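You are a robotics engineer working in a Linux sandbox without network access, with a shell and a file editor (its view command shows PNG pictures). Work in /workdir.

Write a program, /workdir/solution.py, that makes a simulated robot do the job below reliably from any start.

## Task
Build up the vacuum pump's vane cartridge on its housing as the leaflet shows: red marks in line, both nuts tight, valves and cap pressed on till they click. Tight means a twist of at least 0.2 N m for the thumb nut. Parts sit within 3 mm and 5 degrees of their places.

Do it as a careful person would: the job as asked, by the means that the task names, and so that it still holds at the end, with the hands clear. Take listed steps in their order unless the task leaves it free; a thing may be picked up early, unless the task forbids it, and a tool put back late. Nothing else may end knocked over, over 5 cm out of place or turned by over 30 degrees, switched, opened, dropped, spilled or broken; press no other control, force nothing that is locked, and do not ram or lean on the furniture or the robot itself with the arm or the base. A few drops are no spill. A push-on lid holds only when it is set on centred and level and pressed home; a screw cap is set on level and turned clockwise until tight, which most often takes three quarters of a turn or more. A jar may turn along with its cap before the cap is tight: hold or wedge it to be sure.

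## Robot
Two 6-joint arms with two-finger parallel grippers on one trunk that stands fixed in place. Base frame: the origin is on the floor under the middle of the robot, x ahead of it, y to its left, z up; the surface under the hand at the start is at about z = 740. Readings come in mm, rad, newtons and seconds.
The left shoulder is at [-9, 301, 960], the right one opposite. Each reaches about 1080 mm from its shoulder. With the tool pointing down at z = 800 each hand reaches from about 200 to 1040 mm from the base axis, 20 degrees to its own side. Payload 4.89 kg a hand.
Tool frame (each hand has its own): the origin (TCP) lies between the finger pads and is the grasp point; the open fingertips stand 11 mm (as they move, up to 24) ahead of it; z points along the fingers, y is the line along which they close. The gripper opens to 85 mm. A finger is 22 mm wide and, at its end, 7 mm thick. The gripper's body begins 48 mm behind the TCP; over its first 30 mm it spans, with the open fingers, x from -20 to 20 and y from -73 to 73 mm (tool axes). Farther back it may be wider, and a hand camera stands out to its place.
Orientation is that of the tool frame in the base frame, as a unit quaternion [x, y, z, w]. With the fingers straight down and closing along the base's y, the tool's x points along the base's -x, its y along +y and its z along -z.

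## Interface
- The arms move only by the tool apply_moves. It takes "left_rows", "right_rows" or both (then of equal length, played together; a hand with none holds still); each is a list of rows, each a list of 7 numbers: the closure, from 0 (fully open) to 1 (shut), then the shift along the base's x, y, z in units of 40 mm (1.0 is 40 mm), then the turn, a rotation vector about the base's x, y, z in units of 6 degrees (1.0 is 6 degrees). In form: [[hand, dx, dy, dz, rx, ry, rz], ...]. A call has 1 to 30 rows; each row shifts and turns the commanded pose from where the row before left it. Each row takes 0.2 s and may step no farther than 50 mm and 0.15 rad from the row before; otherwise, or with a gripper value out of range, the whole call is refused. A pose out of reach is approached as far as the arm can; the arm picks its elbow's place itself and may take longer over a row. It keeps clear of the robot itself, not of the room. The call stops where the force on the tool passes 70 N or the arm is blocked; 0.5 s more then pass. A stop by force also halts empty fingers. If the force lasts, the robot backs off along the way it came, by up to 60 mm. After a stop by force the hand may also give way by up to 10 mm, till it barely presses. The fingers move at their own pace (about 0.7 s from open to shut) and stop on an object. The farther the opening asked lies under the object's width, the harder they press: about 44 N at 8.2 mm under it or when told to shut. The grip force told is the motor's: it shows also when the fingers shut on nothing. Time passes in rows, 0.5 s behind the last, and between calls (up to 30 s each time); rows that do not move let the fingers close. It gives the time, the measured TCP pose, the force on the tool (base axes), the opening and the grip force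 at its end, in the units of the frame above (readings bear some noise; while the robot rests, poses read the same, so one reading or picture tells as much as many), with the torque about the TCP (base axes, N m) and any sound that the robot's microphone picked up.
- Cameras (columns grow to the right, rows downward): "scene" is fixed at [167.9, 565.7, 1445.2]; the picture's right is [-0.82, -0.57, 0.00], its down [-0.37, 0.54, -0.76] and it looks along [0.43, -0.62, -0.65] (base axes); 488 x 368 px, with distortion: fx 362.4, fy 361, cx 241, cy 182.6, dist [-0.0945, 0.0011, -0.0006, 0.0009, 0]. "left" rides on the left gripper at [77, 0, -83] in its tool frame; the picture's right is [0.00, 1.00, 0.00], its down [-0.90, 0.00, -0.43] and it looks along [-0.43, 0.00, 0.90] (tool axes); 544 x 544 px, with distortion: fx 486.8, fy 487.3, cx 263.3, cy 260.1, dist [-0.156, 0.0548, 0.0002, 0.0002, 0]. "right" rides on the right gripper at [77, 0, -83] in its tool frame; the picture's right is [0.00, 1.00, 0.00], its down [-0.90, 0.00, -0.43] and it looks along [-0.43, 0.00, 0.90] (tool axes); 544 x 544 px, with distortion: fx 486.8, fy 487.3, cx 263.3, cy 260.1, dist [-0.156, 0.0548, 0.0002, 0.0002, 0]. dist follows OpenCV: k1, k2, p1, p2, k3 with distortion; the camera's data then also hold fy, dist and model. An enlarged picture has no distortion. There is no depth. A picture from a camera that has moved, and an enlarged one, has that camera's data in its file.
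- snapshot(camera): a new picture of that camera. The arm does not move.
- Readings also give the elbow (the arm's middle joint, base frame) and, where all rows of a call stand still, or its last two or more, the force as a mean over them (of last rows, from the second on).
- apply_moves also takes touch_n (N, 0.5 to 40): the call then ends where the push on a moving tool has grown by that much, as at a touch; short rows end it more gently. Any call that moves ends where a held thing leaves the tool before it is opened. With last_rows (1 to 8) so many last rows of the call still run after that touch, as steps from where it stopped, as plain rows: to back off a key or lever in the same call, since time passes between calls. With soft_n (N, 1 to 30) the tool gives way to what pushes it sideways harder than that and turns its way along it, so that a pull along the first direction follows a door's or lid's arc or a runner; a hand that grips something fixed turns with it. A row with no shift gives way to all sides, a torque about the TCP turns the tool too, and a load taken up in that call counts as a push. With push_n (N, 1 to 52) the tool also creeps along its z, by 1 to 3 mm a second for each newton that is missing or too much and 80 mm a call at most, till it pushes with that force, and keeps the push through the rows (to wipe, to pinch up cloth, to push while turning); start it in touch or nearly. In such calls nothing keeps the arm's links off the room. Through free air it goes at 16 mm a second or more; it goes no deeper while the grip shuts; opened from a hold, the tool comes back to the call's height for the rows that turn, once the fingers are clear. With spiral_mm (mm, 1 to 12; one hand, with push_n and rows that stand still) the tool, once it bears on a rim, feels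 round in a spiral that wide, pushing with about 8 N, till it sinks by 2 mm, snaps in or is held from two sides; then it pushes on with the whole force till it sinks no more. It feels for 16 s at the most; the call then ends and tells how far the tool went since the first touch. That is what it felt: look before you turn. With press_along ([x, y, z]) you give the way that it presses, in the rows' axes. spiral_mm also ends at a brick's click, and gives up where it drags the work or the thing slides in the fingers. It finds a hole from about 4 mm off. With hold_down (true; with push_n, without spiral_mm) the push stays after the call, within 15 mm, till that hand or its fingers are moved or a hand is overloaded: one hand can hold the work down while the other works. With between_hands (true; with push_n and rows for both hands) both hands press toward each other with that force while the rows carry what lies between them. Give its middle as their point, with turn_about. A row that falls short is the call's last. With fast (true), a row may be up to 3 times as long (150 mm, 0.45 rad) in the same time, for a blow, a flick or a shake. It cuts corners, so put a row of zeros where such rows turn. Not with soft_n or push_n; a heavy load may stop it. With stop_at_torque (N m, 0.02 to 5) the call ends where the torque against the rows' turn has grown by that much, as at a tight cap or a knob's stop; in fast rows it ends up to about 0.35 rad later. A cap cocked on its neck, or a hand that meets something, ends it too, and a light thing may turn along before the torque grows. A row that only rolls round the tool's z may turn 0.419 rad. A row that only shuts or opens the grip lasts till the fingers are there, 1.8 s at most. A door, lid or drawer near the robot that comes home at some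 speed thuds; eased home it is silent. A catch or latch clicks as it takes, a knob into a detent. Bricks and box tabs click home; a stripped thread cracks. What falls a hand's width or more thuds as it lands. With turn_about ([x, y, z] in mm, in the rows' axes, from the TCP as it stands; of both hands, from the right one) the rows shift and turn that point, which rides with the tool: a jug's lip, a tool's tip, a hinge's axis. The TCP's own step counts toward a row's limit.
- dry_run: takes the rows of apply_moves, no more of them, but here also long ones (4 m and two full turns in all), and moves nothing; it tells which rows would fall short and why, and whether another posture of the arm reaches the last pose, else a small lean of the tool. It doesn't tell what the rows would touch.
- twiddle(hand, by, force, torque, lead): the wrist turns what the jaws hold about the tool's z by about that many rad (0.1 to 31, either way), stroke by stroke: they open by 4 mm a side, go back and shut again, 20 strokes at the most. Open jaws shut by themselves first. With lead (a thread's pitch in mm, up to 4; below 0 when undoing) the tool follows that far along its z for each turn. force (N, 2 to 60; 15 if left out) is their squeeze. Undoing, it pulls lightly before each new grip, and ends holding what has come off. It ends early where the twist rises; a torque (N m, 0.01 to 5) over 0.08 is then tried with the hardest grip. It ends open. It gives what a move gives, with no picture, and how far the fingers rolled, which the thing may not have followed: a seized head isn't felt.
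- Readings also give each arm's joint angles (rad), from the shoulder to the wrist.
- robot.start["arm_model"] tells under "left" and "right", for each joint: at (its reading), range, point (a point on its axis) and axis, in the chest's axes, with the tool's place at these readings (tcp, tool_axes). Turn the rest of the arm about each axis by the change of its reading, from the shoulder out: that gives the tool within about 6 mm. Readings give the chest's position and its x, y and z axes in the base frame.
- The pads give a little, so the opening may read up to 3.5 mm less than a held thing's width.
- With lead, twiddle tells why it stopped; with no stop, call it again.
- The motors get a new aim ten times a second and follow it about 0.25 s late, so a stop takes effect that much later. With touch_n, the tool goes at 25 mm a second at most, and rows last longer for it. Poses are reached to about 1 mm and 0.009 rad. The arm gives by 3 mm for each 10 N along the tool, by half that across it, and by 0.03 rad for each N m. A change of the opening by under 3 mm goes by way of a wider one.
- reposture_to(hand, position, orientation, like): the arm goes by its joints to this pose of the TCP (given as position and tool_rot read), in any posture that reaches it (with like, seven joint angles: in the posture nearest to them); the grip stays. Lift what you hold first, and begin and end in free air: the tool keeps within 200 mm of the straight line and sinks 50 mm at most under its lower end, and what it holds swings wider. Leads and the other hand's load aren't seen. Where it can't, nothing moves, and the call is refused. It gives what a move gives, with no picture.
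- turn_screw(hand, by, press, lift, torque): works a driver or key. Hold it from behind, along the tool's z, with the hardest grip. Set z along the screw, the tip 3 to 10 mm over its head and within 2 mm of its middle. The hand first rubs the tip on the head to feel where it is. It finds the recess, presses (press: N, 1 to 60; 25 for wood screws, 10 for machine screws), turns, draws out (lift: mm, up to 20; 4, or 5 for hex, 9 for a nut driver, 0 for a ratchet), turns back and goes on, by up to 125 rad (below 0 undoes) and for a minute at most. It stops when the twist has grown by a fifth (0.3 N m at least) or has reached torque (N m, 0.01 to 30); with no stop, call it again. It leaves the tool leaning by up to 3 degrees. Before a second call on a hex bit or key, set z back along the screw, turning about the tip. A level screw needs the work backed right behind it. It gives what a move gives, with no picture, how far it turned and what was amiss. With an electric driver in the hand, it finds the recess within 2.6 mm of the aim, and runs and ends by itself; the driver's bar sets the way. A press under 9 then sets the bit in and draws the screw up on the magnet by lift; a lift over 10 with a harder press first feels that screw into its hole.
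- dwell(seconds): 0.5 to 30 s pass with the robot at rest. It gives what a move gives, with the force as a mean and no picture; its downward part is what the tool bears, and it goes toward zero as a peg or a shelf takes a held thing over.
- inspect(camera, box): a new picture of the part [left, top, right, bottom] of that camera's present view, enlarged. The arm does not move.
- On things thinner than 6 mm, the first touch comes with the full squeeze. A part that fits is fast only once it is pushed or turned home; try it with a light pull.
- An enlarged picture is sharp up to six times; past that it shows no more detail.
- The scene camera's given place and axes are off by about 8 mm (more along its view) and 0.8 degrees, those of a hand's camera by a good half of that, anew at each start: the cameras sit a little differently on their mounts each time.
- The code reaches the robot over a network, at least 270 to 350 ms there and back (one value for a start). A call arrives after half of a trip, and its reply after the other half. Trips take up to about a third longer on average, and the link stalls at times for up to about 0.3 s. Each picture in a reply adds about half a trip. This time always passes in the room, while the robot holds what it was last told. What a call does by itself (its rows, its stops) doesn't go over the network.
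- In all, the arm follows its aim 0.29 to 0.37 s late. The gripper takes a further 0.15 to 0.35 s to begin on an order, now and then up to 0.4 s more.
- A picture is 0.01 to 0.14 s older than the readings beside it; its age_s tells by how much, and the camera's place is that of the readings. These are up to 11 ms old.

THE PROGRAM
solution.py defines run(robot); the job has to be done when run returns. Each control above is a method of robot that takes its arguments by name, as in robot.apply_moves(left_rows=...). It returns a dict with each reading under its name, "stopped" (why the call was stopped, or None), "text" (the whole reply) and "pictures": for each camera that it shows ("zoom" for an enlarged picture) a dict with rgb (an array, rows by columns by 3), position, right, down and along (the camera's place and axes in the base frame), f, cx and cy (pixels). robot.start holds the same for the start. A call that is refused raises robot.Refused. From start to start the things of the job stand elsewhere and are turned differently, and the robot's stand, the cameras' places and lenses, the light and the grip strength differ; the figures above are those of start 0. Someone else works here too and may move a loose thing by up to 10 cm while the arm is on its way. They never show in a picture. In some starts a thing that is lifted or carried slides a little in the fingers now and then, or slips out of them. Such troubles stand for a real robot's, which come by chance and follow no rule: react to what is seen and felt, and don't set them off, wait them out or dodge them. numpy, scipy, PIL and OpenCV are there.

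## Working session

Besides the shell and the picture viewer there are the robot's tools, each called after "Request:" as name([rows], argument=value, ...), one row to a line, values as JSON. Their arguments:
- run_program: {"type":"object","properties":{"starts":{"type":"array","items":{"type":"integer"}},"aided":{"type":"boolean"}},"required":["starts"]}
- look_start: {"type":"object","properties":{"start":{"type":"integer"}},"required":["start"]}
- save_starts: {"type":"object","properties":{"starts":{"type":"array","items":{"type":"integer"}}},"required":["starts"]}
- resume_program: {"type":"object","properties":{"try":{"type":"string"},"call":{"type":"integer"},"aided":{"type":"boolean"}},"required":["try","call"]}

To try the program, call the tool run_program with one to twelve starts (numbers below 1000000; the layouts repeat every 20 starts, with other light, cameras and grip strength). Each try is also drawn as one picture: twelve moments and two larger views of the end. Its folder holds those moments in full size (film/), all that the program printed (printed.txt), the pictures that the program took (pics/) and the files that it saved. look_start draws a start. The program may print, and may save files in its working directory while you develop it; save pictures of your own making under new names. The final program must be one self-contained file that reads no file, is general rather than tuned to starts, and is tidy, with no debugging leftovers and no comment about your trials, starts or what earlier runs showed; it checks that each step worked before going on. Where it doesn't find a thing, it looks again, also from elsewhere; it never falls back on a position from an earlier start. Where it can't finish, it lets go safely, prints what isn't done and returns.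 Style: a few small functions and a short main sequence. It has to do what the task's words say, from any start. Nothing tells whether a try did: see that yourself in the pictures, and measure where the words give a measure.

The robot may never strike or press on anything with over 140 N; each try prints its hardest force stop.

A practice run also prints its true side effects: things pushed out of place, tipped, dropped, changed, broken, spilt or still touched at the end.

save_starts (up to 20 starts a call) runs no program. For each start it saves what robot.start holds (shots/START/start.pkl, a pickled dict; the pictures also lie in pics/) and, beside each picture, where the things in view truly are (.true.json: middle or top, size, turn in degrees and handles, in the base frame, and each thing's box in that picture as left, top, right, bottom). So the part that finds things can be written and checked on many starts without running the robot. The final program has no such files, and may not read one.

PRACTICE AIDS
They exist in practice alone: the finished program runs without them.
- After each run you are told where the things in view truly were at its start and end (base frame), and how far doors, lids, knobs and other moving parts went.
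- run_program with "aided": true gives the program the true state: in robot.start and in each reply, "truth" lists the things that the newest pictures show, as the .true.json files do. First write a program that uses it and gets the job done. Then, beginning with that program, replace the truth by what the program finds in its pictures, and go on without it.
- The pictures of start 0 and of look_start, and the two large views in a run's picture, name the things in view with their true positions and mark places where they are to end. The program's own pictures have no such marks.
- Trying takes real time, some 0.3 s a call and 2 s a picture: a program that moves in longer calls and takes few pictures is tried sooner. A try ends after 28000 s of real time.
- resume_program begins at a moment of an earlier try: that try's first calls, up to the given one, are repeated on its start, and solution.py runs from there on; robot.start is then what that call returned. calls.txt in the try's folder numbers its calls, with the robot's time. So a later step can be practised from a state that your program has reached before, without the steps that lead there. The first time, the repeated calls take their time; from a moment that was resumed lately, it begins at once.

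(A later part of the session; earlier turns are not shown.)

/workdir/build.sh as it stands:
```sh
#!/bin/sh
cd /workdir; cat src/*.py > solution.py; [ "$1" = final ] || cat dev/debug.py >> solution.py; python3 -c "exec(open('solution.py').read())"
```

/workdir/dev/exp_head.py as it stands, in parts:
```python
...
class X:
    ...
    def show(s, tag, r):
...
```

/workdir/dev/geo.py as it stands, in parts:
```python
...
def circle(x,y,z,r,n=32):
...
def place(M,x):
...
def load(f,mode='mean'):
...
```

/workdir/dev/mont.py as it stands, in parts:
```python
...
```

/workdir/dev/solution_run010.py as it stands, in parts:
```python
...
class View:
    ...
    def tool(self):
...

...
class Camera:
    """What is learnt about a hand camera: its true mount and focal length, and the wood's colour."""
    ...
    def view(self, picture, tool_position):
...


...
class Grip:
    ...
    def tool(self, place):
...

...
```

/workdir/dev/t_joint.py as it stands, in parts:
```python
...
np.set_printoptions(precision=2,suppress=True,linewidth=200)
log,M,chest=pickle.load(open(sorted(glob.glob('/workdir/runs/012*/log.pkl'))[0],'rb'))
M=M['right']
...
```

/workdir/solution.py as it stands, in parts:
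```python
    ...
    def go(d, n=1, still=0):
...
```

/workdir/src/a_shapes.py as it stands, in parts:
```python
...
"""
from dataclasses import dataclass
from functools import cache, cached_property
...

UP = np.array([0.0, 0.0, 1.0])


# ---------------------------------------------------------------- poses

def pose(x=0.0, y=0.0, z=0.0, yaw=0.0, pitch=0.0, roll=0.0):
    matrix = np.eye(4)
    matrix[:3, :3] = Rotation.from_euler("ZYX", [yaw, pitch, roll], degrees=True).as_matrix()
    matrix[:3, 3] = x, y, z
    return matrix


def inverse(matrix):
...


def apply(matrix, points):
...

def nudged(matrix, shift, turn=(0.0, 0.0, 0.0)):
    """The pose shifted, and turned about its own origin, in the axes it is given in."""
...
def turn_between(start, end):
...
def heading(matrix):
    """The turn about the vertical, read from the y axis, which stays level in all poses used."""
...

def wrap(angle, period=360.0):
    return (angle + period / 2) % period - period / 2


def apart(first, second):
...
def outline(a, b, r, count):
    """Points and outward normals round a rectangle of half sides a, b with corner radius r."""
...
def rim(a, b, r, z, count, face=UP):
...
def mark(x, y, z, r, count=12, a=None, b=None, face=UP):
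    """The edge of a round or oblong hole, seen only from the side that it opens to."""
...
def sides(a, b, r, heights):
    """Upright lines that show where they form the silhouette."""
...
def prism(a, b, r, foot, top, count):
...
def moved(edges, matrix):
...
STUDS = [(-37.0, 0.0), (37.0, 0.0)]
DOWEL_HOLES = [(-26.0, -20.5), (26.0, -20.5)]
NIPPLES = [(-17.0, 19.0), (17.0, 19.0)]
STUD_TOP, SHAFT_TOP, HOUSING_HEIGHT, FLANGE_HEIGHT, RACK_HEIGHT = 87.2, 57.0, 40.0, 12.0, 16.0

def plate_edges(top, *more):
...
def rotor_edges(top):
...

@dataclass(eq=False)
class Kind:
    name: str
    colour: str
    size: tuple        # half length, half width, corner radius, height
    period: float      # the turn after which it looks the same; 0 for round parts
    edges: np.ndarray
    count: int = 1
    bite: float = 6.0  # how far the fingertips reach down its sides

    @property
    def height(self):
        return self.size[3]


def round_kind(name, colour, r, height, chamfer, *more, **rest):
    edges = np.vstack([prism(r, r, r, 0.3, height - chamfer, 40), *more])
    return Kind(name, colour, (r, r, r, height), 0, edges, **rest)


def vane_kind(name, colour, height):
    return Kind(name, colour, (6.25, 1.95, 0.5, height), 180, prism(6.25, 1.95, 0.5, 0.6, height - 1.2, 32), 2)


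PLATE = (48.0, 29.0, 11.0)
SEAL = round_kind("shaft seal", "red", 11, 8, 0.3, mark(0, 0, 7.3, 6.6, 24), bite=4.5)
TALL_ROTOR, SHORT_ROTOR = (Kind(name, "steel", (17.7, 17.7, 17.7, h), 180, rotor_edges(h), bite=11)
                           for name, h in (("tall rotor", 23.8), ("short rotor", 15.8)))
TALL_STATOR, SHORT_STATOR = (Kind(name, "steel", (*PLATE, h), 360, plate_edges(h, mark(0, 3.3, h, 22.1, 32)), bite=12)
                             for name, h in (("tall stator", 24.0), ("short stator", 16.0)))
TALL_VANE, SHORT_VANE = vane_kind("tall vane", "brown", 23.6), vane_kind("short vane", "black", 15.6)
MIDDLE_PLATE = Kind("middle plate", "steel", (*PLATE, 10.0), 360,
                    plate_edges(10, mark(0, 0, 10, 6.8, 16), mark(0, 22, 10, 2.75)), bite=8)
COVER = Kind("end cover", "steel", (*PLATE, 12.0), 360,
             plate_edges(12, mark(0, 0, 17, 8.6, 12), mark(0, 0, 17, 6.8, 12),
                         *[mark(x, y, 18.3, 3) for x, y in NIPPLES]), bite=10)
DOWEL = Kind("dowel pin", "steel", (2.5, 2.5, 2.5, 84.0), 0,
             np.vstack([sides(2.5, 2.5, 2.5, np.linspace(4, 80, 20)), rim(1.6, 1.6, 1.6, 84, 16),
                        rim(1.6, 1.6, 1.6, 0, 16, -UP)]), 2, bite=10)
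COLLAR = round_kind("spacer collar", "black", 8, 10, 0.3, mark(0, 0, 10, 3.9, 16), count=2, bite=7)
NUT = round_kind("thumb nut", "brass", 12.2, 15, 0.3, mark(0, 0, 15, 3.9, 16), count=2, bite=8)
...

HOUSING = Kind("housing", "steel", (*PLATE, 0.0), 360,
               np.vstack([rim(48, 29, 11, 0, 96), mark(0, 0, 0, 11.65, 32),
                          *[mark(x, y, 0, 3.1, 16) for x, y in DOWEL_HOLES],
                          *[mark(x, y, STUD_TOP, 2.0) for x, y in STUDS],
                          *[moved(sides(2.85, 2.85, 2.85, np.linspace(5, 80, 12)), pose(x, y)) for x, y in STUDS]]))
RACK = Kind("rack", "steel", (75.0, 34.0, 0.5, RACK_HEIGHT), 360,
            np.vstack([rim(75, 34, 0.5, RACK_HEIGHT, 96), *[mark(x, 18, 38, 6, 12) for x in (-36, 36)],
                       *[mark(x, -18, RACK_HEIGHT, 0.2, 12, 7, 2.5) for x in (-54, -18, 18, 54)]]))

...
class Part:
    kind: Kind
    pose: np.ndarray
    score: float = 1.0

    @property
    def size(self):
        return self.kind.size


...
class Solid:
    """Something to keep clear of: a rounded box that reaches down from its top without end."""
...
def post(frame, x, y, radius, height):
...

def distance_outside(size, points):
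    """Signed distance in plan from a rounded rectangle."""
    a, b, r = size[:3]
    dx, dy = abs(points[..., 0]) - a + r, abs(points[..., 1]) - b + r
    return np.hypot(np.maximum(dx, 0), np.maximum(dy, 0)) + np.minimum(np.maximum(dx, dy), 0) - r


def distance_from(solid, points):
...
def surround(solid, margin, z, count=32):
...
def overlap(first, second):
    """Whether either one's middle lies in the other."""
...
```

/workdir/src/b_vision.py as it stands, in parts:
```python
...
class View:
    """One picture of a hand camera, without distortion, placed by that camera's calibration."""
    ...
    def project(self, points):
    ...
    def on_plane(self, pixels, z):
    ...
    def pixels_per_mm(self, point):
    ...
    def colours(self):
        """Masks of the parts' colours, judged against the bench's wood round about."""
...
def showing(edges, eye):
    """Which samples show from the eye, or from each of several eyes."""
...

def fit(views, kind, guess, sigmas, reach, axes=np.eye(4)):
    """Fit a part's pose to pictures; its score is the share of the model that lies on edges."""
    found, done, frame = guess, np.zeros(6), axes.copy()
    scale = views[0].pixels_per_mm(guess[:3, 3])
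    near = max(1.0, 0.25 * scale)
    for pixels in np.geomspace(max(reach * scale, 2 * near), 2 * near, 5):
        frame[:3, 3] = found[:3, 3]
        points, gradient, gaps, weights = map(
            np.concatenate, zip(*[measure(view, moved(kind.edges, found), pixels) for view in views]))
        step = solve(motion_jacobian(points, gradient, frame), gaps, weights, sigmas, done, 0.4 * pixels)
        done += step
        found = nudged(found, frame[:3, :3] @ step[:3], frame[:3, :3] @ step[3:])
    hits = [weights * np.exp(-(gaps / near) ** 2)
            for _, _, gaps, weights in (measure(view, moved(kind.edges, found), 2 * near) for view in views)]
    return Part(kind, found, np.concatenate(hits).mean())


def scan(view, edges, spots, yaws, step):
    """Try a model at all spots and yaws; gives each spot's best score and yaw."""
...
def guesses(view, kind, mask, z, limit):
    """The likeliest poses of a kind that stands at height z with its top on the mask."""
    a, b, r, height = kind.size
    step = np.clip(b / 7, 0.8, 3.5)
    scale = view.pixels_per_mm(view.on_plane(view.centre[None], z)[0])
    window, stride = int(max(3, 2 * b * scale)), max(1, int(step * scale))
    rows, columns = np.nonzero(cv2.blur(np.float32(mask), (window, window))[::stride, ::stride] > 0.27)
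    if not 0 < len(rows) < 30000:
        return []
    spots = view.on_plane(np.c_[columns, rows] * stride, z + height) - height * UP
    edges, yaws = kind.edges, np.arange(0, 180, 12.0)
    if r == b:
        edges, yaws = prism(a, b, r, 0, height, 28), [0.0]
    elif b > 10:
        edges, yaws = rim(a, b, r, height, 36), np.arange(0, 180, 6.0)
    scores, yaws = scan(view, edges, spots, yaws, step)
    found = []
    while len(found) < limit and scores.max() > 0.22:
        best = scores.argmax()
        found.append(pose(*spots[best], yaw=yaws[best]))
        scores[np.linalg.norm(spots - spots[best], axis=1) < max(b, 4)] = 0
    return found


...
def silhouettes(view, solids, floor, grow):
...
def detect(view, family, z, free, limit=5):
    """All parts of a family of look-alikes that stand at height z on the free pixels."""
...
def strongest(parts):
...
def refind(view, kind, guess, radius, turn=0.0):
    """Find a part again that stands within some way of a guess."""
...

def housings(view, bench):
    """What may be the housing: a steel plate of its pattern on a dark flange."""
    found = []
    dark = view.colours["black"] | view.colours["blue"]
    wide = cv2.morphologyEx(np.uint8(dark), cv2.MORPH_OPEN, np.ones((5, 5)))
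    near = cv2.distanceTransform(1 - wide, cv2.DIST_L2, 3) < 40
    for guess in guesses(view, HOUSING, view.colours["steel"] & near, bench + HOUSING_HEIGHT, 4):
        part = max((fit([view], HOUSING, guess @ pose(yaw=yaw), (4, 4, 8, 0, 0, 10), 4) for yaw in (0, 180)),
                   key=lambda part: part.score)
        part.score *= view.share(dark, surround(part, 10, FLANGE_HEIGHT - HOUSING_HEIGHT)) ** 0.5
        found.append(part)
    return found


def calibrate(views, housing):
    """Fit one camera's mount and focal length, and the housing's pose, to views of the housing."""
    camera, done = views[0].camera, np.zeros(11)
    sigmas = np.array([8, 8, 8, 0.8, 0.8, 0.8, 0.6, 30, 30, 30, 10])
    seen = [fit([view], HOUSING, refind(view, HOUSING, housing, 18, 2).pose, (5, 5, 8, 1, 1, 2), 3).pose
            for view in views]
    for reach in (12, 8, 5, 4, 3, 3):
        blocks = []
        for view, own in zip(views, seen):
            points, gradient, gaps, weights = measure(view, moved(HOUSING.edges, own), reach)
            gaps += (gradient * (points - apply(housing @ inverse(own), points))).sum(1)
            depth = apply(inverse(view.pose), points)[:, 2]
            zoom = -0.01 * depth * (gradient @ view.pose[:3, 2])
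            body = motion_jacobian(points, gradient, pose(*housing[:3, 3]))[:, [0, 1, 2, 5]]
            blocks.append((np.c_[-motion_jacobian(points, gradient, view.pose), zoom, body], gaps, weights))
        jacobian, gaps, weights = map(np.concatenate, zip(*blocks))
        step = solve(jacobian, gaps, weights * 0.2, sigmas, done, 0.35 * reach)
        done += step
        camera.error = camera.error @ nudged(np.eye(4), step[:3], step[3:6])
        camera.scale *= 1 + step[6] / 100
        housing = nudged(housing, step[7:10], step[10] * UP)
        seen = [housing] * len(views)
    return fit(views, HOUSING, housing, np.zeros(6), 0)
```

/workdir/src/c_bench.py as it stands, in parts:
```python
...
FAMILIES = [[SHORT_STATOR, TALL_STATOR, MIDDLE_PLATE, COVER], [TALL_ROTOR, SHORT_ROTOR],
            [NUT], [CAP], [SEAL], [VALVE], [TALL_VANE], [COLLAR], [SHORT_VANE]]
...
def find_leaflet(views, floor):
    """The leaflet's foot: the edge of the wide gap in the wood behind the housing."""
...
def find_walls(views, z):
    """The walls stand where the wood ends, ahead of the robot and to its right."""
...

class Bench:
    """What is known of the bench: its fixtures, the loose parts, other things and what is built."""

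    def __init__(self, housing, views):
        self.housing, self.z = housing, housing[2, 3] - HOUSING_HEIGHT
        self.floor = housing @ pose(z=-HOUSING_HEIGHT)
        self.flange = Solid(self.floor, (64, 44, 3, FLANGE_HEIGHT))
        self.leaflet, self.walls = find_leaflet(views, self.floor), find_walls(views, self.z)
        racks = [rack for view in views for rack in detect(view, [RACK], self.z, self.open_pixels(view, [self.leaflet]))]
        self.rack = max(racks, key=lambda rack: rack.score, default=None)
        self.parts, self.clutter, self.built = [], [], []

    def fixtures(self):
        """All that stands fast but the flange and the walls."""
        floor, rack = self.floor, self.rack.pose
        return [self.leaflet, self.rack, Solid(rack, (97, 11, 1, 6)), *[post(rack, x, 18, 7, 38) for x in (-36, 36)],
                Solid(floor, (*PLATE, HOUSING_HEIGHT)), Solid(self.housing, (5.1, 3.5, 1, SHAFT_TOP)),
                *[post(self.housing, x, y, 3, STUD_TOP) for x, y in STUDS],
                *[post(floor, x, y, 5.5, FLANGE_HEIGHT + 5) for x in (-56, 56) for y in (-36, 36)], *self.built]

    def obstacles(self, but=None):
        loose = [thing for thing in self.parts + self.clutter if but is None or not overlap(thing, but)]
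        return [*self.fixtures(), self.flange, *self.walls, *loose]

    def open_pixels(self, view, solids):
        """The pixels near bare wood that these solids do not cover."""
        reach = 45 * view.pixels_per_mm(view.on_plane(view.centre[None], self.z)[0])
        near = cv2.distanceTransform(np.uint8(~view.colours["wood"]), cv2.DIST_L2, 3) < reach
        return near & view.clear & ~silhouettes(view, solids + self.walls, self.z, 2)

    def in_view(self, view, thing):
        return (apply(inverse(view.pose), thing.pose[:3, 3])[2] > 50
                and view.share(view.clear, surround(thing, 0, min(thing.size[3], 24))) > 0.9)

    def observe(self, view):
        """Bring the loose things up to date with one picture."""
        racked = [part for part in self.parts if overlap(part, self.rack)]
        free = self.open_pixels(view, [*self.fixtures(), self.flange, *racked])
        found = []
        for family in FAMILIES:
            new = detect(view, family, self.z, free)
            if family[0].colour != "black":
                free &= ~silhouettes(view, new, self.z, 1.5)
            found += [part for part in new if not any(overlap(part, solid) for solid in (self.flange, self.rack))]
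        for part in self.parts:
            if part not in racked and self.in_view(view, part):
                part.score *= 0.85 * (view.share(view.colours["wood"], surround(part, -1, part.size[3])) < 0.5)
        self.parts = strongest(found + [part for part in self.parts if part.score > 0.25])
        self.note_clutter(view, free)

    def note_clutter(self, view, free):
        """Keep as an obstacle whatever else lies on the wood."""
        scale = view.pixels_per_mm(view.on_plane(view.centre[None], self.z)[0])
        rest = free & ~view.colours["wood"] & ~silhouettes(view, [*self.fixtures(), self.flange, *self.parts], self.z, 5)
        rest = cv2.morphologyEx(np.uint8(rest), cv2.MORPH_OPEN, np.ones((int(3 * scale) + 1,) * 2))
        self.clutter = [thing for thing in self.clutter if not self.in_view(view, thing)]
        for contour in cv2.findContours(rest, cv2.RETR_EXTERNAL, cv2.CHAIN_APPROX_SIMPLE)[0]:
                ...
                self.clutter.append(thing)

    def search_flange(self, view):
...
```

View /tmp/a.png

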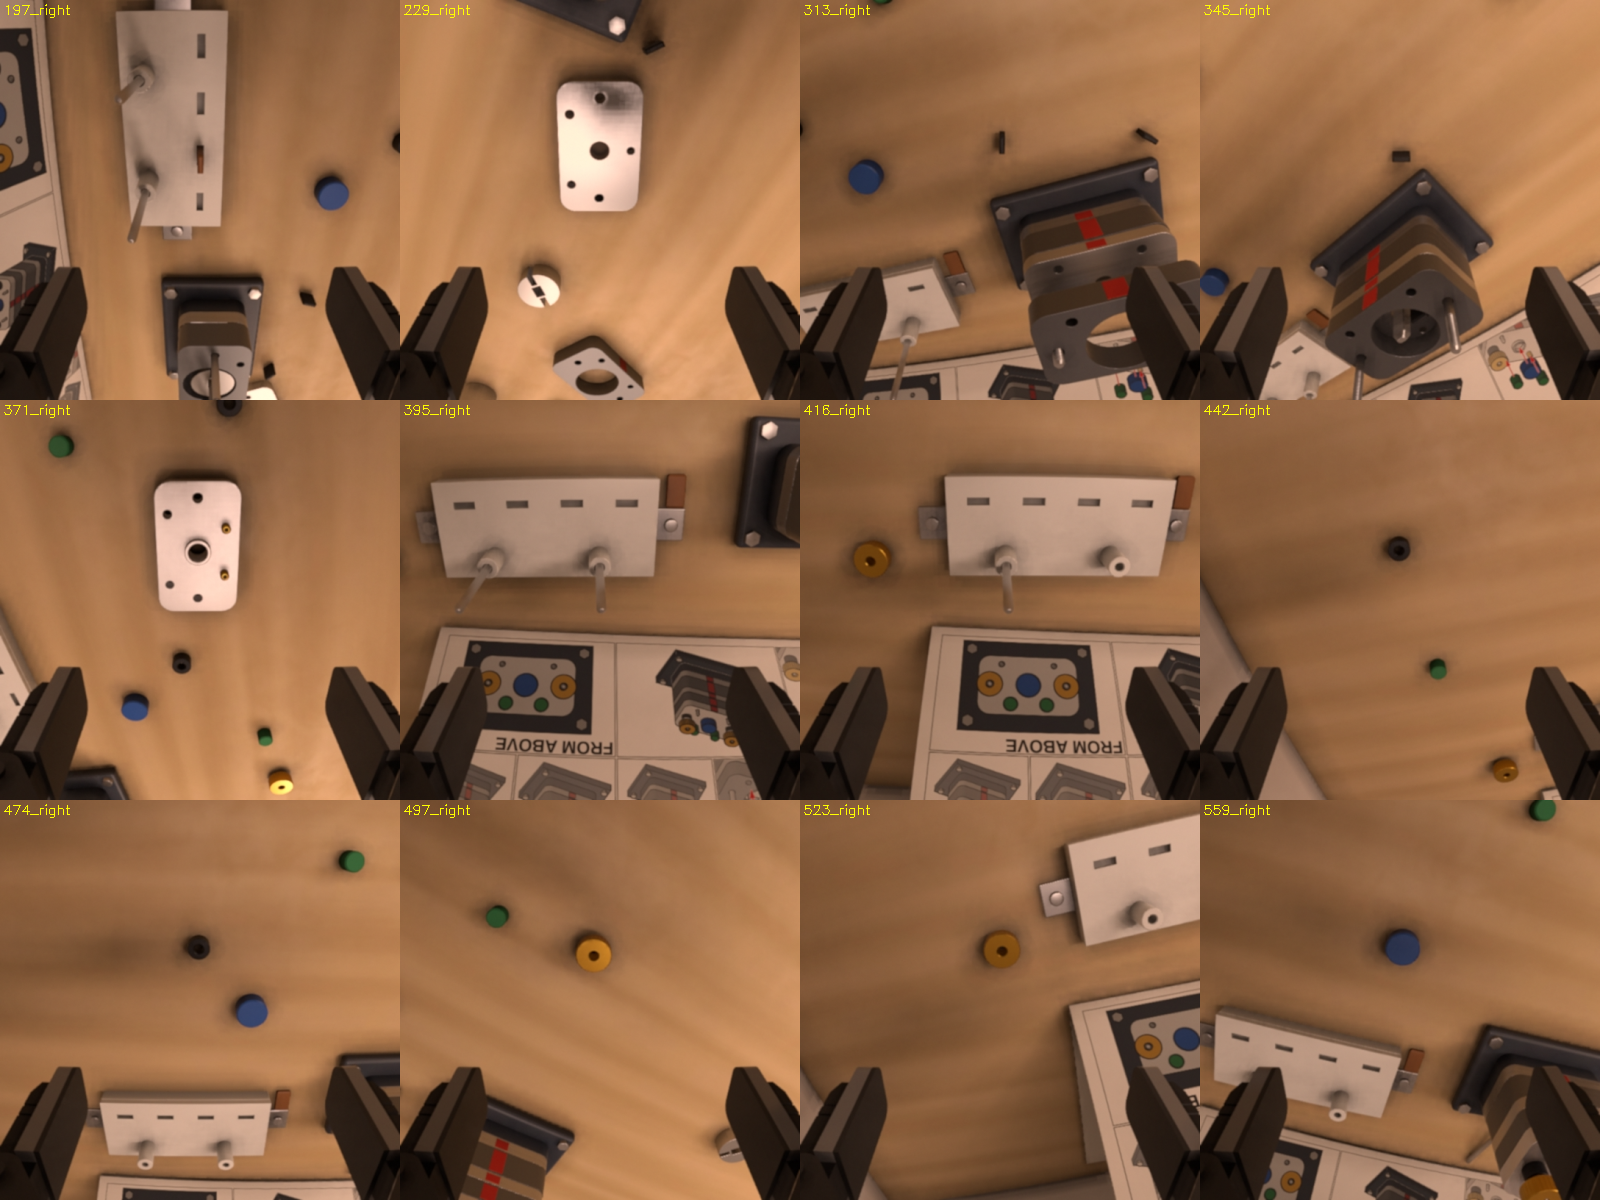

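```bash
cd /workdir; cp -r src dev/src_v1; python3 - <<'EOF'
import re
s=open('src/a_shapes.py').read()
a=s.index('@dataclass(eq=False)\nclass Kind'); b=s.index('HOUSING = Kind(')
s=s[:a]+'''@dataclass(eq=False)
class Kind:
    """A part's shape as it rests, upright or fallen."""
    name: str
    colour: str
    size: tuple             # half length, half width, corner radius, height
    period: float           # the turn after which it looks the same; 0 for round parts
    edges: np.ndarray
    bite: float = 6.0       # how far the fingertips reach down its sides
    neck: float = 0.0       # the height below which it is too narrow to grip
    righted: "Kind" = None  # what a fallen kind becomes by a quarter turn that lifts its x axis
    turn: np.ndarray = field(default_factory=pose)  # the upright part's pose in this frame

    @property
    def height(self):
        return self.size[3]

    @property
    def upright(self):
        return self.righted.upright if self.righted else self

    def above(self, z):
        """The same kind with only those edges that lie over a height."""
        return replace(self, edges=self.edges[self.edges[:, 0, 2] > z])


def round_kind(name, colour, r, height, foot, top, *more, **rest):
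    return Kind(name, colour, (r, r, r, height), 0, np.vstack([prism(r, r, r, foot, top, 40), *more]), **rest)


def vane_kind(name, colour, height, bite):
    return Kind(name, colour, (6.25, 1.95, 0.5, height), 180, prism(6.25, 1.95, 0.5, 0.6, height - 1.2, 32), bite)


def lying(kind, period, yaw=0):
    """A kind on its side; with a yaw of 90, on its broad side."""
    deep, wide = kind.size[1::-1] if yaw else kind.size[:2]
    turn = pose(-kind.height / 2, 0, deep, pitch=90) @ pose(yaw=yaw)
    return Kind(kind.name, kind.colour, (kind.height / 2, wide, 0.5, 2 * deep), period, moved(kind.edges, turn),
                deep + 5, righted=kind, turn=turn)


def upside_down(side, *marks):
    kind = side.righted
    turn = pose(z=kind.height, pitch=180)
    rims = kind.edges[np.hypot(*kind.edges[:, 0, :2].T) > kind.size[0] - 1]
    return Kind(kind.name, kind.colour, kind.size, 0, np.vstack([moved(rims, turn), *marks]),
                kind.height - 3, righted=side, turn=turn)


PLATE = (48.0, 29.0, 11.0)
SEAL = round_kind("shaft seal", "red", 11, 8, 0.25, 7.85, mark(0, 0, 7.4, 6.6, 24), bite=4.5)
TALL_ROTOR, SHORT_ROTOR = (Kind(name, "steel", (17.7, 17.7, 17.7, h), 180, rotor_edges(h), 12)
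                           for name, h in (("tall rotor", 23.8), ("short rotor", 15.8)))
TALL_STATOR, SHORT_STATOR = (Kind(name, "steel", (*PLATE, h), 360, plate_edges(h, mark(0, 3.3, h, 22.1, 32)), bite)
                             for name, h, bite in (("tall stator", 24.0, 16), ("short stator", 16.0, 13)))
TALL_VANE, SHORT_VANE = vane_kind("tall vane", "brown", 23.6, 12), vane_kind("short vane", "black", 15.6, 8.5)
MIDDLE_PLATE = Kind("middle plate", "steel", (*PLATE, 10.0), 360,
                    plate_edges(10, mark(0, 0, 10, 6.8, 16), mark(0, 22, 10, 2.75)), 8)
COVER = Kind("end cover", "steel", (*PLATE, 12.0), 360,
             plate_edges(12, mark(0, 0, 17, 8.6, 12), mark(0, 0, 17, 6.8, 12),
                         *[mark(x, y, 18.3, 3) for x, y in NIPPLES]), 10)
DOWEL = Kind("dowel pin", "steel", (2.5, 2.5, 2.5, 84.0), 0,
             np.vstack([sides(2.5, 2.5, 2.5, np.linspace(4, 80, 20)), rim(1.6, 1.6, 1.6, 84, 16),
                        rim(1.6, 1.6, 1.6, 0, 16, -UP)]), 9)
COLLAR = round_kind("spacer collar", "black", 8, 10, 0.6, 9.5, mark(0, 0, 10.1, 3.95, 16), bite=8)
NUT = round_kind("thumb nut", "brass", 12.45, 15, 5, 14.5, mark(0, 0, 15.2, 3.95, 16), bite=9, neck=5)
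CAP = round_kind("bearing cap", "blue", 12.15, 12, 0.3, 11.2, bite=8)
VALVE = round_kind("exhaust valve", "green", 7, 12, 0.35, 11.3, bite=8)

FALLEN = {kind: [lying(kind, 180, 90), lying(kind, 180)] for kind in (TALL_VANE, SHORT_VANE)}
FALLEN |= {kind: [lying(kind, 180)] for kind in (SEAL, TALL_ROTOR, SHORT_ROTOR, DOWEL, COLLAR)}
FALLEN |= {kind: [side := lying(kind, 360), upside_down(side, *[mark(0, 0, kind.height, r, 20) for r in rings])]
           for kind, rings in ((NUT, (3.9, 7)), (CAP, (9,)), (VALVE, (3.3,)))}

'''+s[b:]
s=s.replace("from dataclasses import dataclass","from dataclasses import dataclass, field, replace")
s=s.replace('''def wrap(angle''','''def leaning(matrix):
    """The angle between a pose's z axis and the vertical."""
    return np.degrees(np.arccos(min(1.0, abs(matrix[2, 2]))))


def wrap(angle''')
open('src/a_shapes.py','w').write(s)
EOF
cat > src/d_arm.py <<'EOF'


# ---------------------------------------------------------------- the arms

DOWN = pose(pitch=180)
FULL_OPENING = 85.3
WRIST_BACK, WRIST_INSET, WRIST_LINK, FOREARM_OFFSET, ARM_REACH = 242.0, 134.0, 100.0, 127.0, 822.0
STILL = [0.0] * 6


class Trouble(Exception):
    """A step went wrong in a way that calls for a fresh look."""


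def tip_ahead(opening):
    """How far the fingertips stand ahead of the TCP; they swing on links as they close."""
    return np.sqrt(57.5 ** 2 - (37 - (FULL_OPENING - opening) / 2) ** 2) - 33.3


def raised(matrix, height):
    return nudged(matrix, height * UP)


def aimed(point, distance, yaw, pitch=0.0, aside=0.0):
    """The tool pose from which the camera looks at a point."""
    return pose(*point, yaw, pitch) @ DOWN @ pose(pitch=-25.5) @ pose(0, aside, -distance, yaw=90) @ inverse(MOUNT)


class Arm:
    def __init__(self, robot, side):
        self.robot, self.side, self.camera = robot, side, Camera()
        self.lens = robot.start["pictures"][side]
        self.outward = 1 if side == "left" else -1
        self.base = np.add(robot.start["arm_model"][side]["point"][0], robot.start["chest position"])
        self.rest = pose(450, 370 * self.outward, 1080) @ DOWN
        self.opening = FULL_OPENING
        self.housing = None  # the housing's pose as this arm's camera sees it
        self.held = None     # the grip on the part in the fingers
        self.note(robot.start)

    def note(self, reply):
        self.tool = pose(*reply[self.side + "_position"])
        self.tool[:3, :3] = Rotation.from_quat(reply[self.side + "_tool_rot"]).as_matrix()
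        self.width = reply[self.side + "_width"]
        return reply

    # ---- what the arm can do

    def wrist(self, tool):
        """The wrist's centre, the way its link points, and the way across the arm's plane."""
        centre = apply(tool, -WRIST_BACK * UP)
        x, y, _ = centre - self.base
        angle = np.arctan2(y, x) + self.outward * np.arcsin(min(1, WRIST_INSET / np.hypot(x, y)))
        across = np.array([-np.sin(angle), np.cos(angle), 0])
        link = np.cross(tool[:3, 2], across)
        return centre, link / np.linalg.norm(link), across

    def twist(self, tool):
        """How far the last joint is turned from its middle."""
        x, y, _ = self.wrist(tool)[1] @ tool[:3, :3]
        return np.degrees(np.arctan2(-y, -x))

    def joints(self, tool):
        """The middles of the three housings at the end of the forearm."""
        centre, link, across = self.wrist(tool)
        inner = centre - WRIST_LINK * link
        return np.array([centre, inner, inner + self.outward * FOREARM_OFFSET * across])

    def reaches(self, tool):
        span = np.sqrt(np.sum((self.joints(tool)[1] - self.base) ** 2) - WRIST_INSET ** 2)
        return 140 < span < ARM_REACH and abs(self.twist(tool)) < 160

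    # ---- moving

    def rows(self, start, end, pace):
        """Rows along a straight line, turning the way round that the wrist can go."""
        turn = self.twist(end) - self.twist(start)
        turn += wrap(heading(end) - heading(start) - turn)
        lean = turn_between(start, pose(yaw=-turn) @ end)
        shift = end[:3, 3] - start[:3, 3]
        count = int(max(np.linalg.norm(shift) / pace, np.hypot(turn, np.linalg.norm(lean)) / 8.2)) + 1
        poses = [pose(yaw=turn * k / count) @ nudged(start, 0, lean * k / count) for k in range(count + 1)]
        return [[*shift / count / 40, *turn_between(a, b) / 6] for a, b in zip(poses, poses[1:])]

    def play(self, rows, **options):
        """Run rows; only a guarded move may be stopped, and nothing held may get lost."""
        rows = [[float(v) for v in (1 - self.opening / FULL_OPENING, *row)] for row in rows]
        for first in range(0, len(rows), 30):
            reply = self.note(self.robot.apply_moves(**{self.side + "_rows": rows[first:first + 30]}, **options))
            if self.held and not self.held.fits(self.width):
                raise Trouble(f"the {self.held.kind.name} is not in the fingers")
            if reply["stopped"] and not options:
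                raise Trouble(f"the {self.side} arm {reply['stopped']}")
            if reply["stopped"]:
                break
        return reply

    def move(self, *poses, pace=45.0, **options):
        """Go through poses, with a pause at each corner so that it is not cut."""
        rows, start = [], self.tool
        for end in poses:
            if end is poses[-1] or not np.allclose(start, end, rtol=0, atol=[0.02, 0.02, 0.02, 3]):
                rows += self.rows(start, end, pace) + [STILL] * (not options)
                start = end
        return self.play(rows, **options)

    def settle(self, tool, point, tolerance):
        """Correct the pose till a point of the tool's frame stands at its place."""
        for _ in range(4):
            error = apply(tool, point) - apply(self.tool, point)
            askew = np.linalg.norm(turn_between(self.tool, tool)) > 0.55
            if np.linalg.norm(error * [1, 1, 0.5]) < tolerance and not askew:
                break
            self.play(self.rows(self.tool, tool if askew else nudged(self.tool, error), 45))

    def lower(self, z, touch):
        """Go straight down till the TCP is at a height or the push has grown by touch newtons."""
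        return self.move(raised(self.tool, min(z - self.tool[2, 3], -1.0)), pace=3, touch_n=touch)

    def wiggle(self, centre, radius, twist):
        """Push down lightly while going to and fro across a spot, each time in a new direction."""
        share = np.linspace(0, 1, 29)
        way = radius * np.sin(7 * np.pi * share) * np.exp(1j * np.pi * share)
        path = np.c_[centre[0] + way.real, centre[1] + way.imag, twist * np.sin(4 * np.pi * share)]
        steps = np.diff(path, axis=0, prepend=[[*self.tool[:2, 3], 0]])
        return self.play([[x / 40, y / 40, 0, 0, 0, yaw / 6] for x, y, yaw in steps], push_n=5, press_along=[0, 0, -1])

    def set_fingers(self, opening):
        self.held, self.opening = None, float(np.clip(opening, 0, FULL_OPENING))
        self.play([STILL])

    # ---- looking

    def snapshot(self):
        return self.camera.view(self.robot.snapshot(camera=self.side)["pictures"][self.side], self.tool[:3, 3])

    def close_up(self, point, radius):
        """An enlarged picture of what lies within a radius of a point."""
        lens, local = self.lens, apply(inverse(self.tool @ MOUNT @ self.camera.error), point)
        flat = local[:2] / local[2]
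        half = np.clip(lens["f"] * radius / local[2], 46, 270)
        middle = flat * (1 + lens["dist"][0] * flat @ flat) * lens["f"] + [lens["cx"], lens["cy"]]
        middle = np.clip(middle, half, len(lens["rgb"]) - half)
        reply = self.robot.inspect(camera=self.side, box=[float(v) for v in (*middle - half, *middle + half)])
        return self.camera.view(reply["pictures"]["zoom"], self.tool[:3, 3])
EOF
cat dev/t_plan.py dev/t_det.py
```

```text
exec(open('/workdir/dev/lib.py').read())
import multiprocessing as mp
class R: pass
KINDS={k.name:k for f in FAMILIES for k in f}
def one(d):
    V,T,H=calibrated_log(d)
    r=R(); r.start=pickle.load(open(f'shots/{d.split("start")[1]}/start.pkl','rb'))
    j=Job(r); j.bench=b=Bench(H,V)
    for a in j.arms: a.housing=H
    for v in V: b.observe(v)
    b.parts=[p for p in b.parts if p.kind in (NUT,CAP,VALVE,SEAL) and p.score>.55]; b.clutter=[c for c in b.clutter if c.pose[1,3]>360]
    b.parts=strongest(b.parts+[Part(KINDS.get(t['name'],DOWEL),pose(*t['centre'][:2],t['foot_top_z'][0],t['yaw'])) for t in T])
    s=d[9:]+': '; t0=time.time()
    for st in STEPS:
        try:
            p=j.candidate(st.kind); b.parts.remove(p)
            a,g,direct=j.plan(p,st); t=g.tool(p.pose)
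            room=clearances(a,[t],g.points(g.opened-g.width),b.obstacles(p))[0]; room2=best_setting(a,g,j.place_of(a,st),b.fixtures(),st.kind.period)[0]
            if not direct or room<2.3 or room2<.6 or (d.endswith('t1') and st.z>60): s+=f"{st.kind.name} {a.side[0]} {'' if direct else 'VIA'} x{g.pose[0,3]:.0f} {room:.1f}/{room2:.1f}; "
        except Trouble as e: s+=str(e).upper()+'; '
        b.built.append(Part(st.kind,H@pose(st.x,st.y,st.z)))
    return s+f' t={time.time()-t0:.0f}'
with mp.Pool(2) as P:
    for s in P.map(one,[glob.glob(f'runs/00[78]_start{k}')[0] for k in sys.argv[1:]]): print(s)
exec(open('/workdir/dev/lib.py').read())
import multiprocessing as mp
from collections import Counter
def one(d):
    V,T,H=calibrated_log(d)
    t=time.time(); b=Bench(H,V); t1=time.time()-t
    lf=inverse(H)@b.leaflet.pose@pose(0,-160,200)
    for v in V: b.observe(v)
    t=time.time()-t
    s=f'{d[9:]} t={t1:.0f},{t:.0f} rack{(inverse(H)@b.rack.pose)[:2,3].round()} {b.rack.score:.2f} lf{lf[:2,3].round()} '
    n=Counter(p.kind for p in b.parts)
    for f in FAMILIES:
        for k in f:
            c=[p for p in b.parts if p.kind is k]
            if len(c)!=(k.count if k is not TALL_VANE else 0) or any(p.score<.5 for p in c): s+=f"{k.name}:{[(round(float(p.score),2),*apply(inverse(H),p.pose[:3,3])[:2].astype(int).tolist()) for p in c]} "
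    for tr in T:
        for p in b.parts:
            if np.linalg.norm(p.pose[:2,3]-tr['centre'][:2])<6:
                if p.kind.name!=tr['name']: s+=f"WRONG {tr['name']} as {p.kind.name}; "
                elif p.kind.period and abs(wrap(heading(p.pose)-tr['yaw'],p.kind.period))>8: s+=f"YAW {tr['name']} {wrap(heading(p.pose)-tr['yaw'],p.kind.period):.0f}; "
    s+=' clutter '+str([(*c.pose[:2,3].astype(int).tolist(),int(c.size[0]),int(c.size[1])) for c in b.clutter if c.pose[1,3]<360])
    return s
with mp.Pool(2) as P:
    for s in P.map(one,sorted(glob.glob('runs/00[78]_*'))): print(s)
```

```bash
cd /workdir; wc -l src/*.py; grep -n "FALLEN\|def lying\|def leaning\|def upside" src/a_shapes.py; grep -n "def " src/d_arm.py; grep -n "count" src/*.py | grep -v "count)\|count,\|count //\|count +\|/ count" 
```

```text
  269 src/a_shapes.py
  360 src/b_vision.py
  111 src/c_bench.py
  145 src/d_arm.py
  111 src/e_plan.py
  223 src/f_job.py
 1219 total
52:def leaning(matrix):
176:def lying(kind, period, yaw=0):
184:def upside_down(side, *marks):
212:FALLEN = {kind: [lying(kind, 180, 90), lying(kind, 180)] for kind in (TALL_VANE, SHORT_VANE)}
213:FALLEN |= {kind: [lying(kind, 180)] for kind in (SEAL, TALL_ROTOR, SHORT_ROTOR, DOWEL, COLLAR)}
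214:FALLEN |= {kind: [side := lying(kind, 360), upside_down(side, *[mark(0, 0, kind.height, r, 20) for r in rings])]
15:def tip_ahead(opening):
20:def raised(matrix, height):
24:def aimed(point, distance, yaw, pitch=0.0, aside=0.0):
30:    def __init__(self, robot, side):
41:    def note(self, reply):
49:    def wrist(self, tool):
58:    def twist(self, tool):
63:    def joints(self, tool):
69:    def reaches(self, tool):
75:    def rows(self, start, end, pace):
85:    def play(self, rows, **options):
98:    def move(self, *poses, pace=45.0, **options):
107:    def settle(self, tool, point, tolerance):
116:    def lower(self, z, touch):
120:    def wiggle(self, centre, radius, twist):
128:    def set_fingers(self, opening):
134:    def snapshot(self):
137:    def close_up(self, point, radius):
src/a_shapes.py:91:def mark(x, y, z, r, count=12, a=None, b=None, face=UP):
src/a_shapes.py:261:def surround(solid, margin, z, count=32):
src/b_vision.py:290:        count = int(24 + solid.size[0])
src/d_arm.py:81:        count = int(max(np.linalg.norm(shift) / pace, np.hypot(turn, np.linalg.norm(lean)) / 8.2)) + 1
src/f_job.py:7:    """One part's place in the housing's frame; heights count from the housing's top."""
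```

```bash
cd /workdir; cat > src/e_plan.py <<'EOF'


# ---------------------------------------------------------------- planning grips

BODY = np.array([(100.0, 0, -87), (-55, 0, -86), (48, 0, -190), (-48, 0, -190)])


@dataclass(eq=False)
class Step:
    """A place for a part, in the housing's frame."""
    kind: Kind
    x: float
    y: float
    z: float
    gates: tuple          # the heights at which the part meets something that guides it
    surface: float = None  # the height that the fingertips must stay over
    finish: str = ""
    period: float = None  # the turn after which the part is right again; 0 for any turn
    gap: float = 5.0      # how far the fingers open to let go

    def __post_init__(self):
        self.surface = self.z if self.surface is None else self.surface
        self.period = self.kind.period if self.period is None else self.period


def box_points(xs, ys, zs, spacing):
    """Points on the leading face and the two x faces of a box in the tool's frame."""
    x, y, z = (np.linspace(*ends, int(abs(ends[1] - ends[0]) / step) + 2)
               for ends, step in ((xs, spacing), (ys, spacing), (zs, 2 * spacing)))
    return np.vstack([np.stack(np.meshgrid(*axes), -1).reshape(-1, 3) for axes in ((x, y, zs[:1]), (xs, y, z))])


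@cache
def hand_points(held, opened):
    """The room that the hand takes as its fingers go from one opening to a wider one."""
    tip, inner, outer = tip_ahead(held), held / 2, opened / 2
    spread = 65 + 12 * opened / FULL_OPENING
    finger = np.vstack([box_points((-11, 11), (inner, outer + 7), (tip, tip - 7), 3),
                        box_points((-11, 11), (inner, outer + 12.5), (tip - 6, tip - 41), 4),
                        box_points((-15, 15), (inner, outer + 33), (tip - 41, tip - 60), 4),
                        box_points((-17.5, 17.5), (min(inner, 9), spread), (tip - 63, -51), 5),
                        box_points((-20, 20), (0, spread), (-51, -106), 10)])
    barrel = [outline(r, r, r, 20)[0] + z * UP for r, z in ((38, -106), (45, -140), (48, -190))]
    return np.vstack([finger, finger * [1, -1, 1], *barrel, box_points((40, 100), (-18, 18), (-87, -125), 12),
                      box_points((-55, -30), (-18, 18), (-86, -125), 12)])


def clearances(arm, tools, points, solids):
    """How much room the hand and the forearm's end have at poses of one height, up to 6 mm."""
    points, joints = np.array([apply(tool, points) for tool in tools]), np.array([arm.joints(tool) for tool in tools])
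    room = np.full(len(tools), 6.0)
    for solid in solids:
        room = np.minimum(room, distance_from(solid, joints).min(1) - 62)
        low = points[0, :, 2] < top_of(solid) + 6 if solid.size[3] < 150 else slice(None)
        if distance_from(solid, apply(tools[0], -20 * UP)) < 150 + 3 * leaning(tools[0]):
            room = np.minimum(room, distance_from(solid, points[:, low]).min(1, initial=6.0))
    return room


def standing_out(solids, z):
    """The solids that rise over a surface which the hand is not going to pass."""
    return [solid for solid in solids if top_of(solid) > z + 1]


def in_reach(arm, tool):
    """Whether the arm gets to a pose from above, with its wrist and the hand's body off the bench."""
    lowest = min(apply(tool, BODY)[:, 2].min(), arm.joints(tool)[:, 2].min() - 62)
    return (lowest > arm.housing[2, 3] - HOUSING_HEIGHT + 10
            and arm.reaches(tool) and arm.reaches(raised(tool, max(0, 915 - tool[2, 3]))))


@dataclass(eq=False)
class Grip:
    """A way to hold a part: its pose in the tool's frame, its width, and the opening round it."""
    kind: Kind
    pose: np.ndarray
    width: float
    opened: float
    turned: "Grip" = None  # the same grip on the part as it is set down, if it is turned on the way

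    @property
    def carried(self):
        return self.turned or self

    def tool(self, place):
        return place @ inverse(self.pose)

    def points(self, gap):
        return hand_points(max(0, self.width - 2), self.width + gap)

    def fits(self, width):
        return max(1.5, self.width - 4) < width < self.width + 2

    def lift(self, depth):
        """How far over its seat the part is let go, if that lies so deep under a surface."""
        tips = apply(inverse(self.pose), [(x, 0, tip_ahead(self.width)) for x in (-11, 11)])
        return max(0.0, depth + 0.8 - tips[:, 2].min())

    def contact(self):
        """How much of the part's axis lies between the pads."""
        kind = self.kind.upright
        axis = apply(self.pose @ self.kind.turn, np.outer(np.arange(kind.neck + 1.5, kind.height - 1, 0.25), UP))
        return 0.25 * np.sum((abs(axis[:, 0]) < 11) & (abs(axis[:, 2] - tip_ahead(self.width) + 15) < 15))


def grip_of(kind, yaw, shift, gap, lean, bite):
    a, b, _, height = kind.size
    width = 2 * (a if yaw % 180 == 90 else b) * (bite > 0)
    tips = pose(yaw=yaw) @ pose(shift, 0, max(height - bite, 1.2 + 11 * np.sin(np.radians(abs(lean)))), pitch=lean)
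    return Grip(kind, inverse(tips @ DOWN @ pose(z=-tip_ahead(max(0, width - 2)))), width, width + gap)


def plain_grips(kind, exact):
    """Batches of like grips that keep a part as it rests, with their costs; exact ones stand upright."""
    a, b, r, _ = kind.size
    reach = 7 if r == b else 9 if a < 20 else 18 if exact else 36
    shifts = [0] if kind is NUT and exact else np.linspace(-reach, reach, 19 if exact else 7)
    sides_ = [range(0, 360, 15)] if r == b else [(0, 180)] if exact or a > 20 else [(0, 180), (90, 270)]
    if kind.righted and kind.size[3] > 5 and r < b:
        shifts = [0]
    leans = [0] if exact or kind.height < 6 else [0, -12, 12, -22, 22, -30, 30]
    bites = [kind.bite] if exact or kind.righted else [kind.bite, 3.0]
    styles = [(1.8 * abs(shift) / reach + 0.1 * abs(lean) + 0.25 * (13 - gap) + 2 * (bite < kind.bite),
               yaws, (shift, gap, lean, bite))
              for yaws in sides_ for shift in shifts for gap in (13, 8, 5) for lean in leans for bite in bites]
    for cost, yaws, style in sorted(styles, key=lambda style: style[0]):
        yield cost, [grip_of(kind, yaw, *style) for yaw in yaws]


def turning_grip(kind, side, shift, gap, lean):
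    """A grip that leans toward the end that is to come up, with the camera on one side or the other."""
    grip = grip_of(kind, 90 - 90 * side, side * shift, gap, side * lean, kind.bite)
    return replace(grip, turned=replace(grip, kind=kind.righted, pose=grip.pose @ kind.turn @ inverse(kind.righted.turn)))


def turning_grips(kind):
    """Batches of like grips that give a fallen part a quarter turn, with their costs."""
    styles, drop = [], 0.7 if kind.upright in (TALL_VANE, SHORT_VANE) else 7
    for lean in (35, 42, 49, 55, 61):
        grips = {shift: turning_grip(kind, 1, shift, 0, lean) for shift in np.arange(-12, kind.size[0] + 15, 0.5)}
        worths = {shift: min(grip.contact(), 8) - 0.5 * grip.turned.lift(0) + 0.01 * shift
                  for shift, grip in grips.items() if grip.contact() > 2 and grip.turned.lift(0) < drop}
        if worths:
            shift = max(worths, key=worths.get)
            styles += [(0.25 * (13 - gap) + 0.05 * abs(lean - 45) + 0.4 * (8.6 - worths[shift]), side, shift, gap, lean)
                       for side in (1, -1) for gap in (13, 8, 5)]
    for cost, *style in sorted(styles):
        grip = turning_grip(kind, *style)
        yield cost, [replace(grip, pose=grip.pose @ pose(yaw=spin)) for spin in np.arange(0, 360, kind.period or 15)]


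def best_setting(arm, grip, step, seat, solids):
    """Of the ways round that a held part may go to its seat, the roomiest: its room and pose."""
    seats = [seat @ pose(yaw=turn) for turn in np.arange(0, 360, step.period or 10)]
    tools = {k: grip.tool(raised(seat, grip.lift(step.surface - step.z))) for k, seat in enumerate(seats)}
    tools = {k: tool for k, tool in tools.items() if in_reach(arm, tool)}
    if not tools:
        return -np.inf, None
    solids = standing_out(solids, seat[2, 3] + step.surface - step.z)
    room = clearances(arm, list(tools.values()), grip.points(step.gap), solids)
    best = np.argmax(np.minimum(room, 3) - [0.004 * abs(arm.twist(tool)) for tool in tools.values()])
    return room[best], seats[list(tools)[best]]


def best_grip(arm, part, batches, solids, step, seat):
    """The roomiest grip on a part that has room at the part's next seat too."""
    best, best_worth, settings = None, -np.inf, {}
    near = standing_out(solids, part.pose[2, 3] + part.sunk)
    for cost, grips in batches:
        if 10 - cost < best_worth + 0.5:
            break
        grips = [grip for grip in grips if in_reach(arm, grip.tool(part.pose)) and grip.lift(part.sunk) == 0]
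        if not grips:
            continue
        tools = [grip.tool(part.pose) for grip in grips]
        rooms = clearances(arm, tools, grips[0].points(grips[0].opened - grips[0].width), near)
        for grip, tool, room in zip(grips, tools, rooms):
            key = tuple(np.round(grip.carried.pose[:3, 0 if step.period else 2:], 2).flat)
            if room > 1.2 and key not in settings:
                settings[key] = best_setting(arm, grip.carried, step, seat, solids)[0]
            if room > 1.2 and settings[key] > 0.2:
                worth = min(room, 5) + 2 * min(settings[key], 2.5) - cost - 0.004 * abs(arm.twist(tool))
                if worth > best_worth:
                    best, best_worth = grip, worth
    return best


def best_drag(arm, part, solids):
    """Where shut fingertips can bear on a part, and the shift that slides it into the open."""
    solids = standing_out(solids, part.pose[2, 3])
    border = surround(part, -1, 0.5)
    shifts = 45 * outline(1, 1, 1, 24)[1]
    paths = border + shifts[:, None, None] * np.linspace(0, 1, 7)[:, None, None]
    room = np.min([distance_outside(solid.size, apply(inverse(solid.pose), paths)).min(2) for solid in solids], axis=0)
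    worths = np.minimum(room[:, -1], 40) + 20 * np.minimum(room.min(1) - room[0, 0], 0)
    tips = [grip_of(part.kind, yaw, shift, 0, 0, 0) for yaw in range(0, 360, 15) for shift in (0, -4, 4, -8, 8)]
    tools = [nudged(tip.tool(part.pose), side * tip.tool(part.pose)[:3, 1]) for tip in tips for side in (0, -4, 4)]
    tools = [tool for tool in tools if in_reach(arm, tool)]
    for shift in shifts[np.argsort(-worths)[:4]] if tools else ():
        rooms = np.min([clearances(arm, [nudged(tool, share * shift) for tool in tools], hand_points(0, 0), solids)
                        for share in (0, 0.5, 1)], axis=0)
        best = np.argmax(np.minimum(rooms, 3) - [0.15 * apart(tool, part.pose) for tool in tools])
        if rooms[best] > 1:
            return tools[best], shift
    return None
EOF
cat > src/f_job.py <<'EOF'


# ---------------------------------------------------------------- the job

STEPS = [
    Step(SEAL, 0, 0, -8, (SHAFT_TOP, 0), 0),
    Step(TALL_ROTOR, 0, 0, 0, (SHAFT_TOP,)),
    Step(TALL_STATOR, 0, 0, 0, (STUD_TOP,)),
    *[Step(TALL_VANE, x, 0, 0, (24,), 24) for x in (-14.4, 14.4)],
    Step(MIDDLE_PLATE, 0, 0, 24, (STUD_TOP,)),
    Step(SHORT_ROTOR, 0, 0, 34, (SHAFT_TOP,)),
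    Step(SHORT_STATOR, 0, 0, 34, (STUD_TOP,)),
    *[Step(SHORT_VANE, x, 0, 34, (50,), 50) for x in (-14.4, 14.4)],
    Step(COVER, 0, 0, 50, (STUD_TOP,)),
    *[Step(DOWEL, x, y, -11.8, (62,), 62) for x, y in DOWEL_HOLES],
    *[Step(COLLAR, x, y, 62, (STUD_TOP,)) for x, y in STUDS],
    *[Step(NUT, x, y, 72, (STUD_TOP,), finish="screw") for x, y in STUDS],
    Step(CAP, 0, 0, 62, (67,), finish="click"),
    *[Step(VALVE, x, y, 62, (68.3,), finish="click") for x, y in NIPPLES],
]

SURVEY = {"right": [(450, -170, 0, 10), (450, -370, -10, 10), (450, -370, -65, 0), (600, -370, -45, 0),
                    (730, -340, -15, 0), (610, -220, 0, 10), (760, -170, 0, 10), (760, -20, 0, 10)],
          "left": [(450, 250, 0, 10), (450, 40, 0, 10), (600, 90, 0, 10), (600, 280, 0, 10), (730, 210, 10, 0)]}
BENCH_HEIGHT = 740.0
ATTEMPTS = 12
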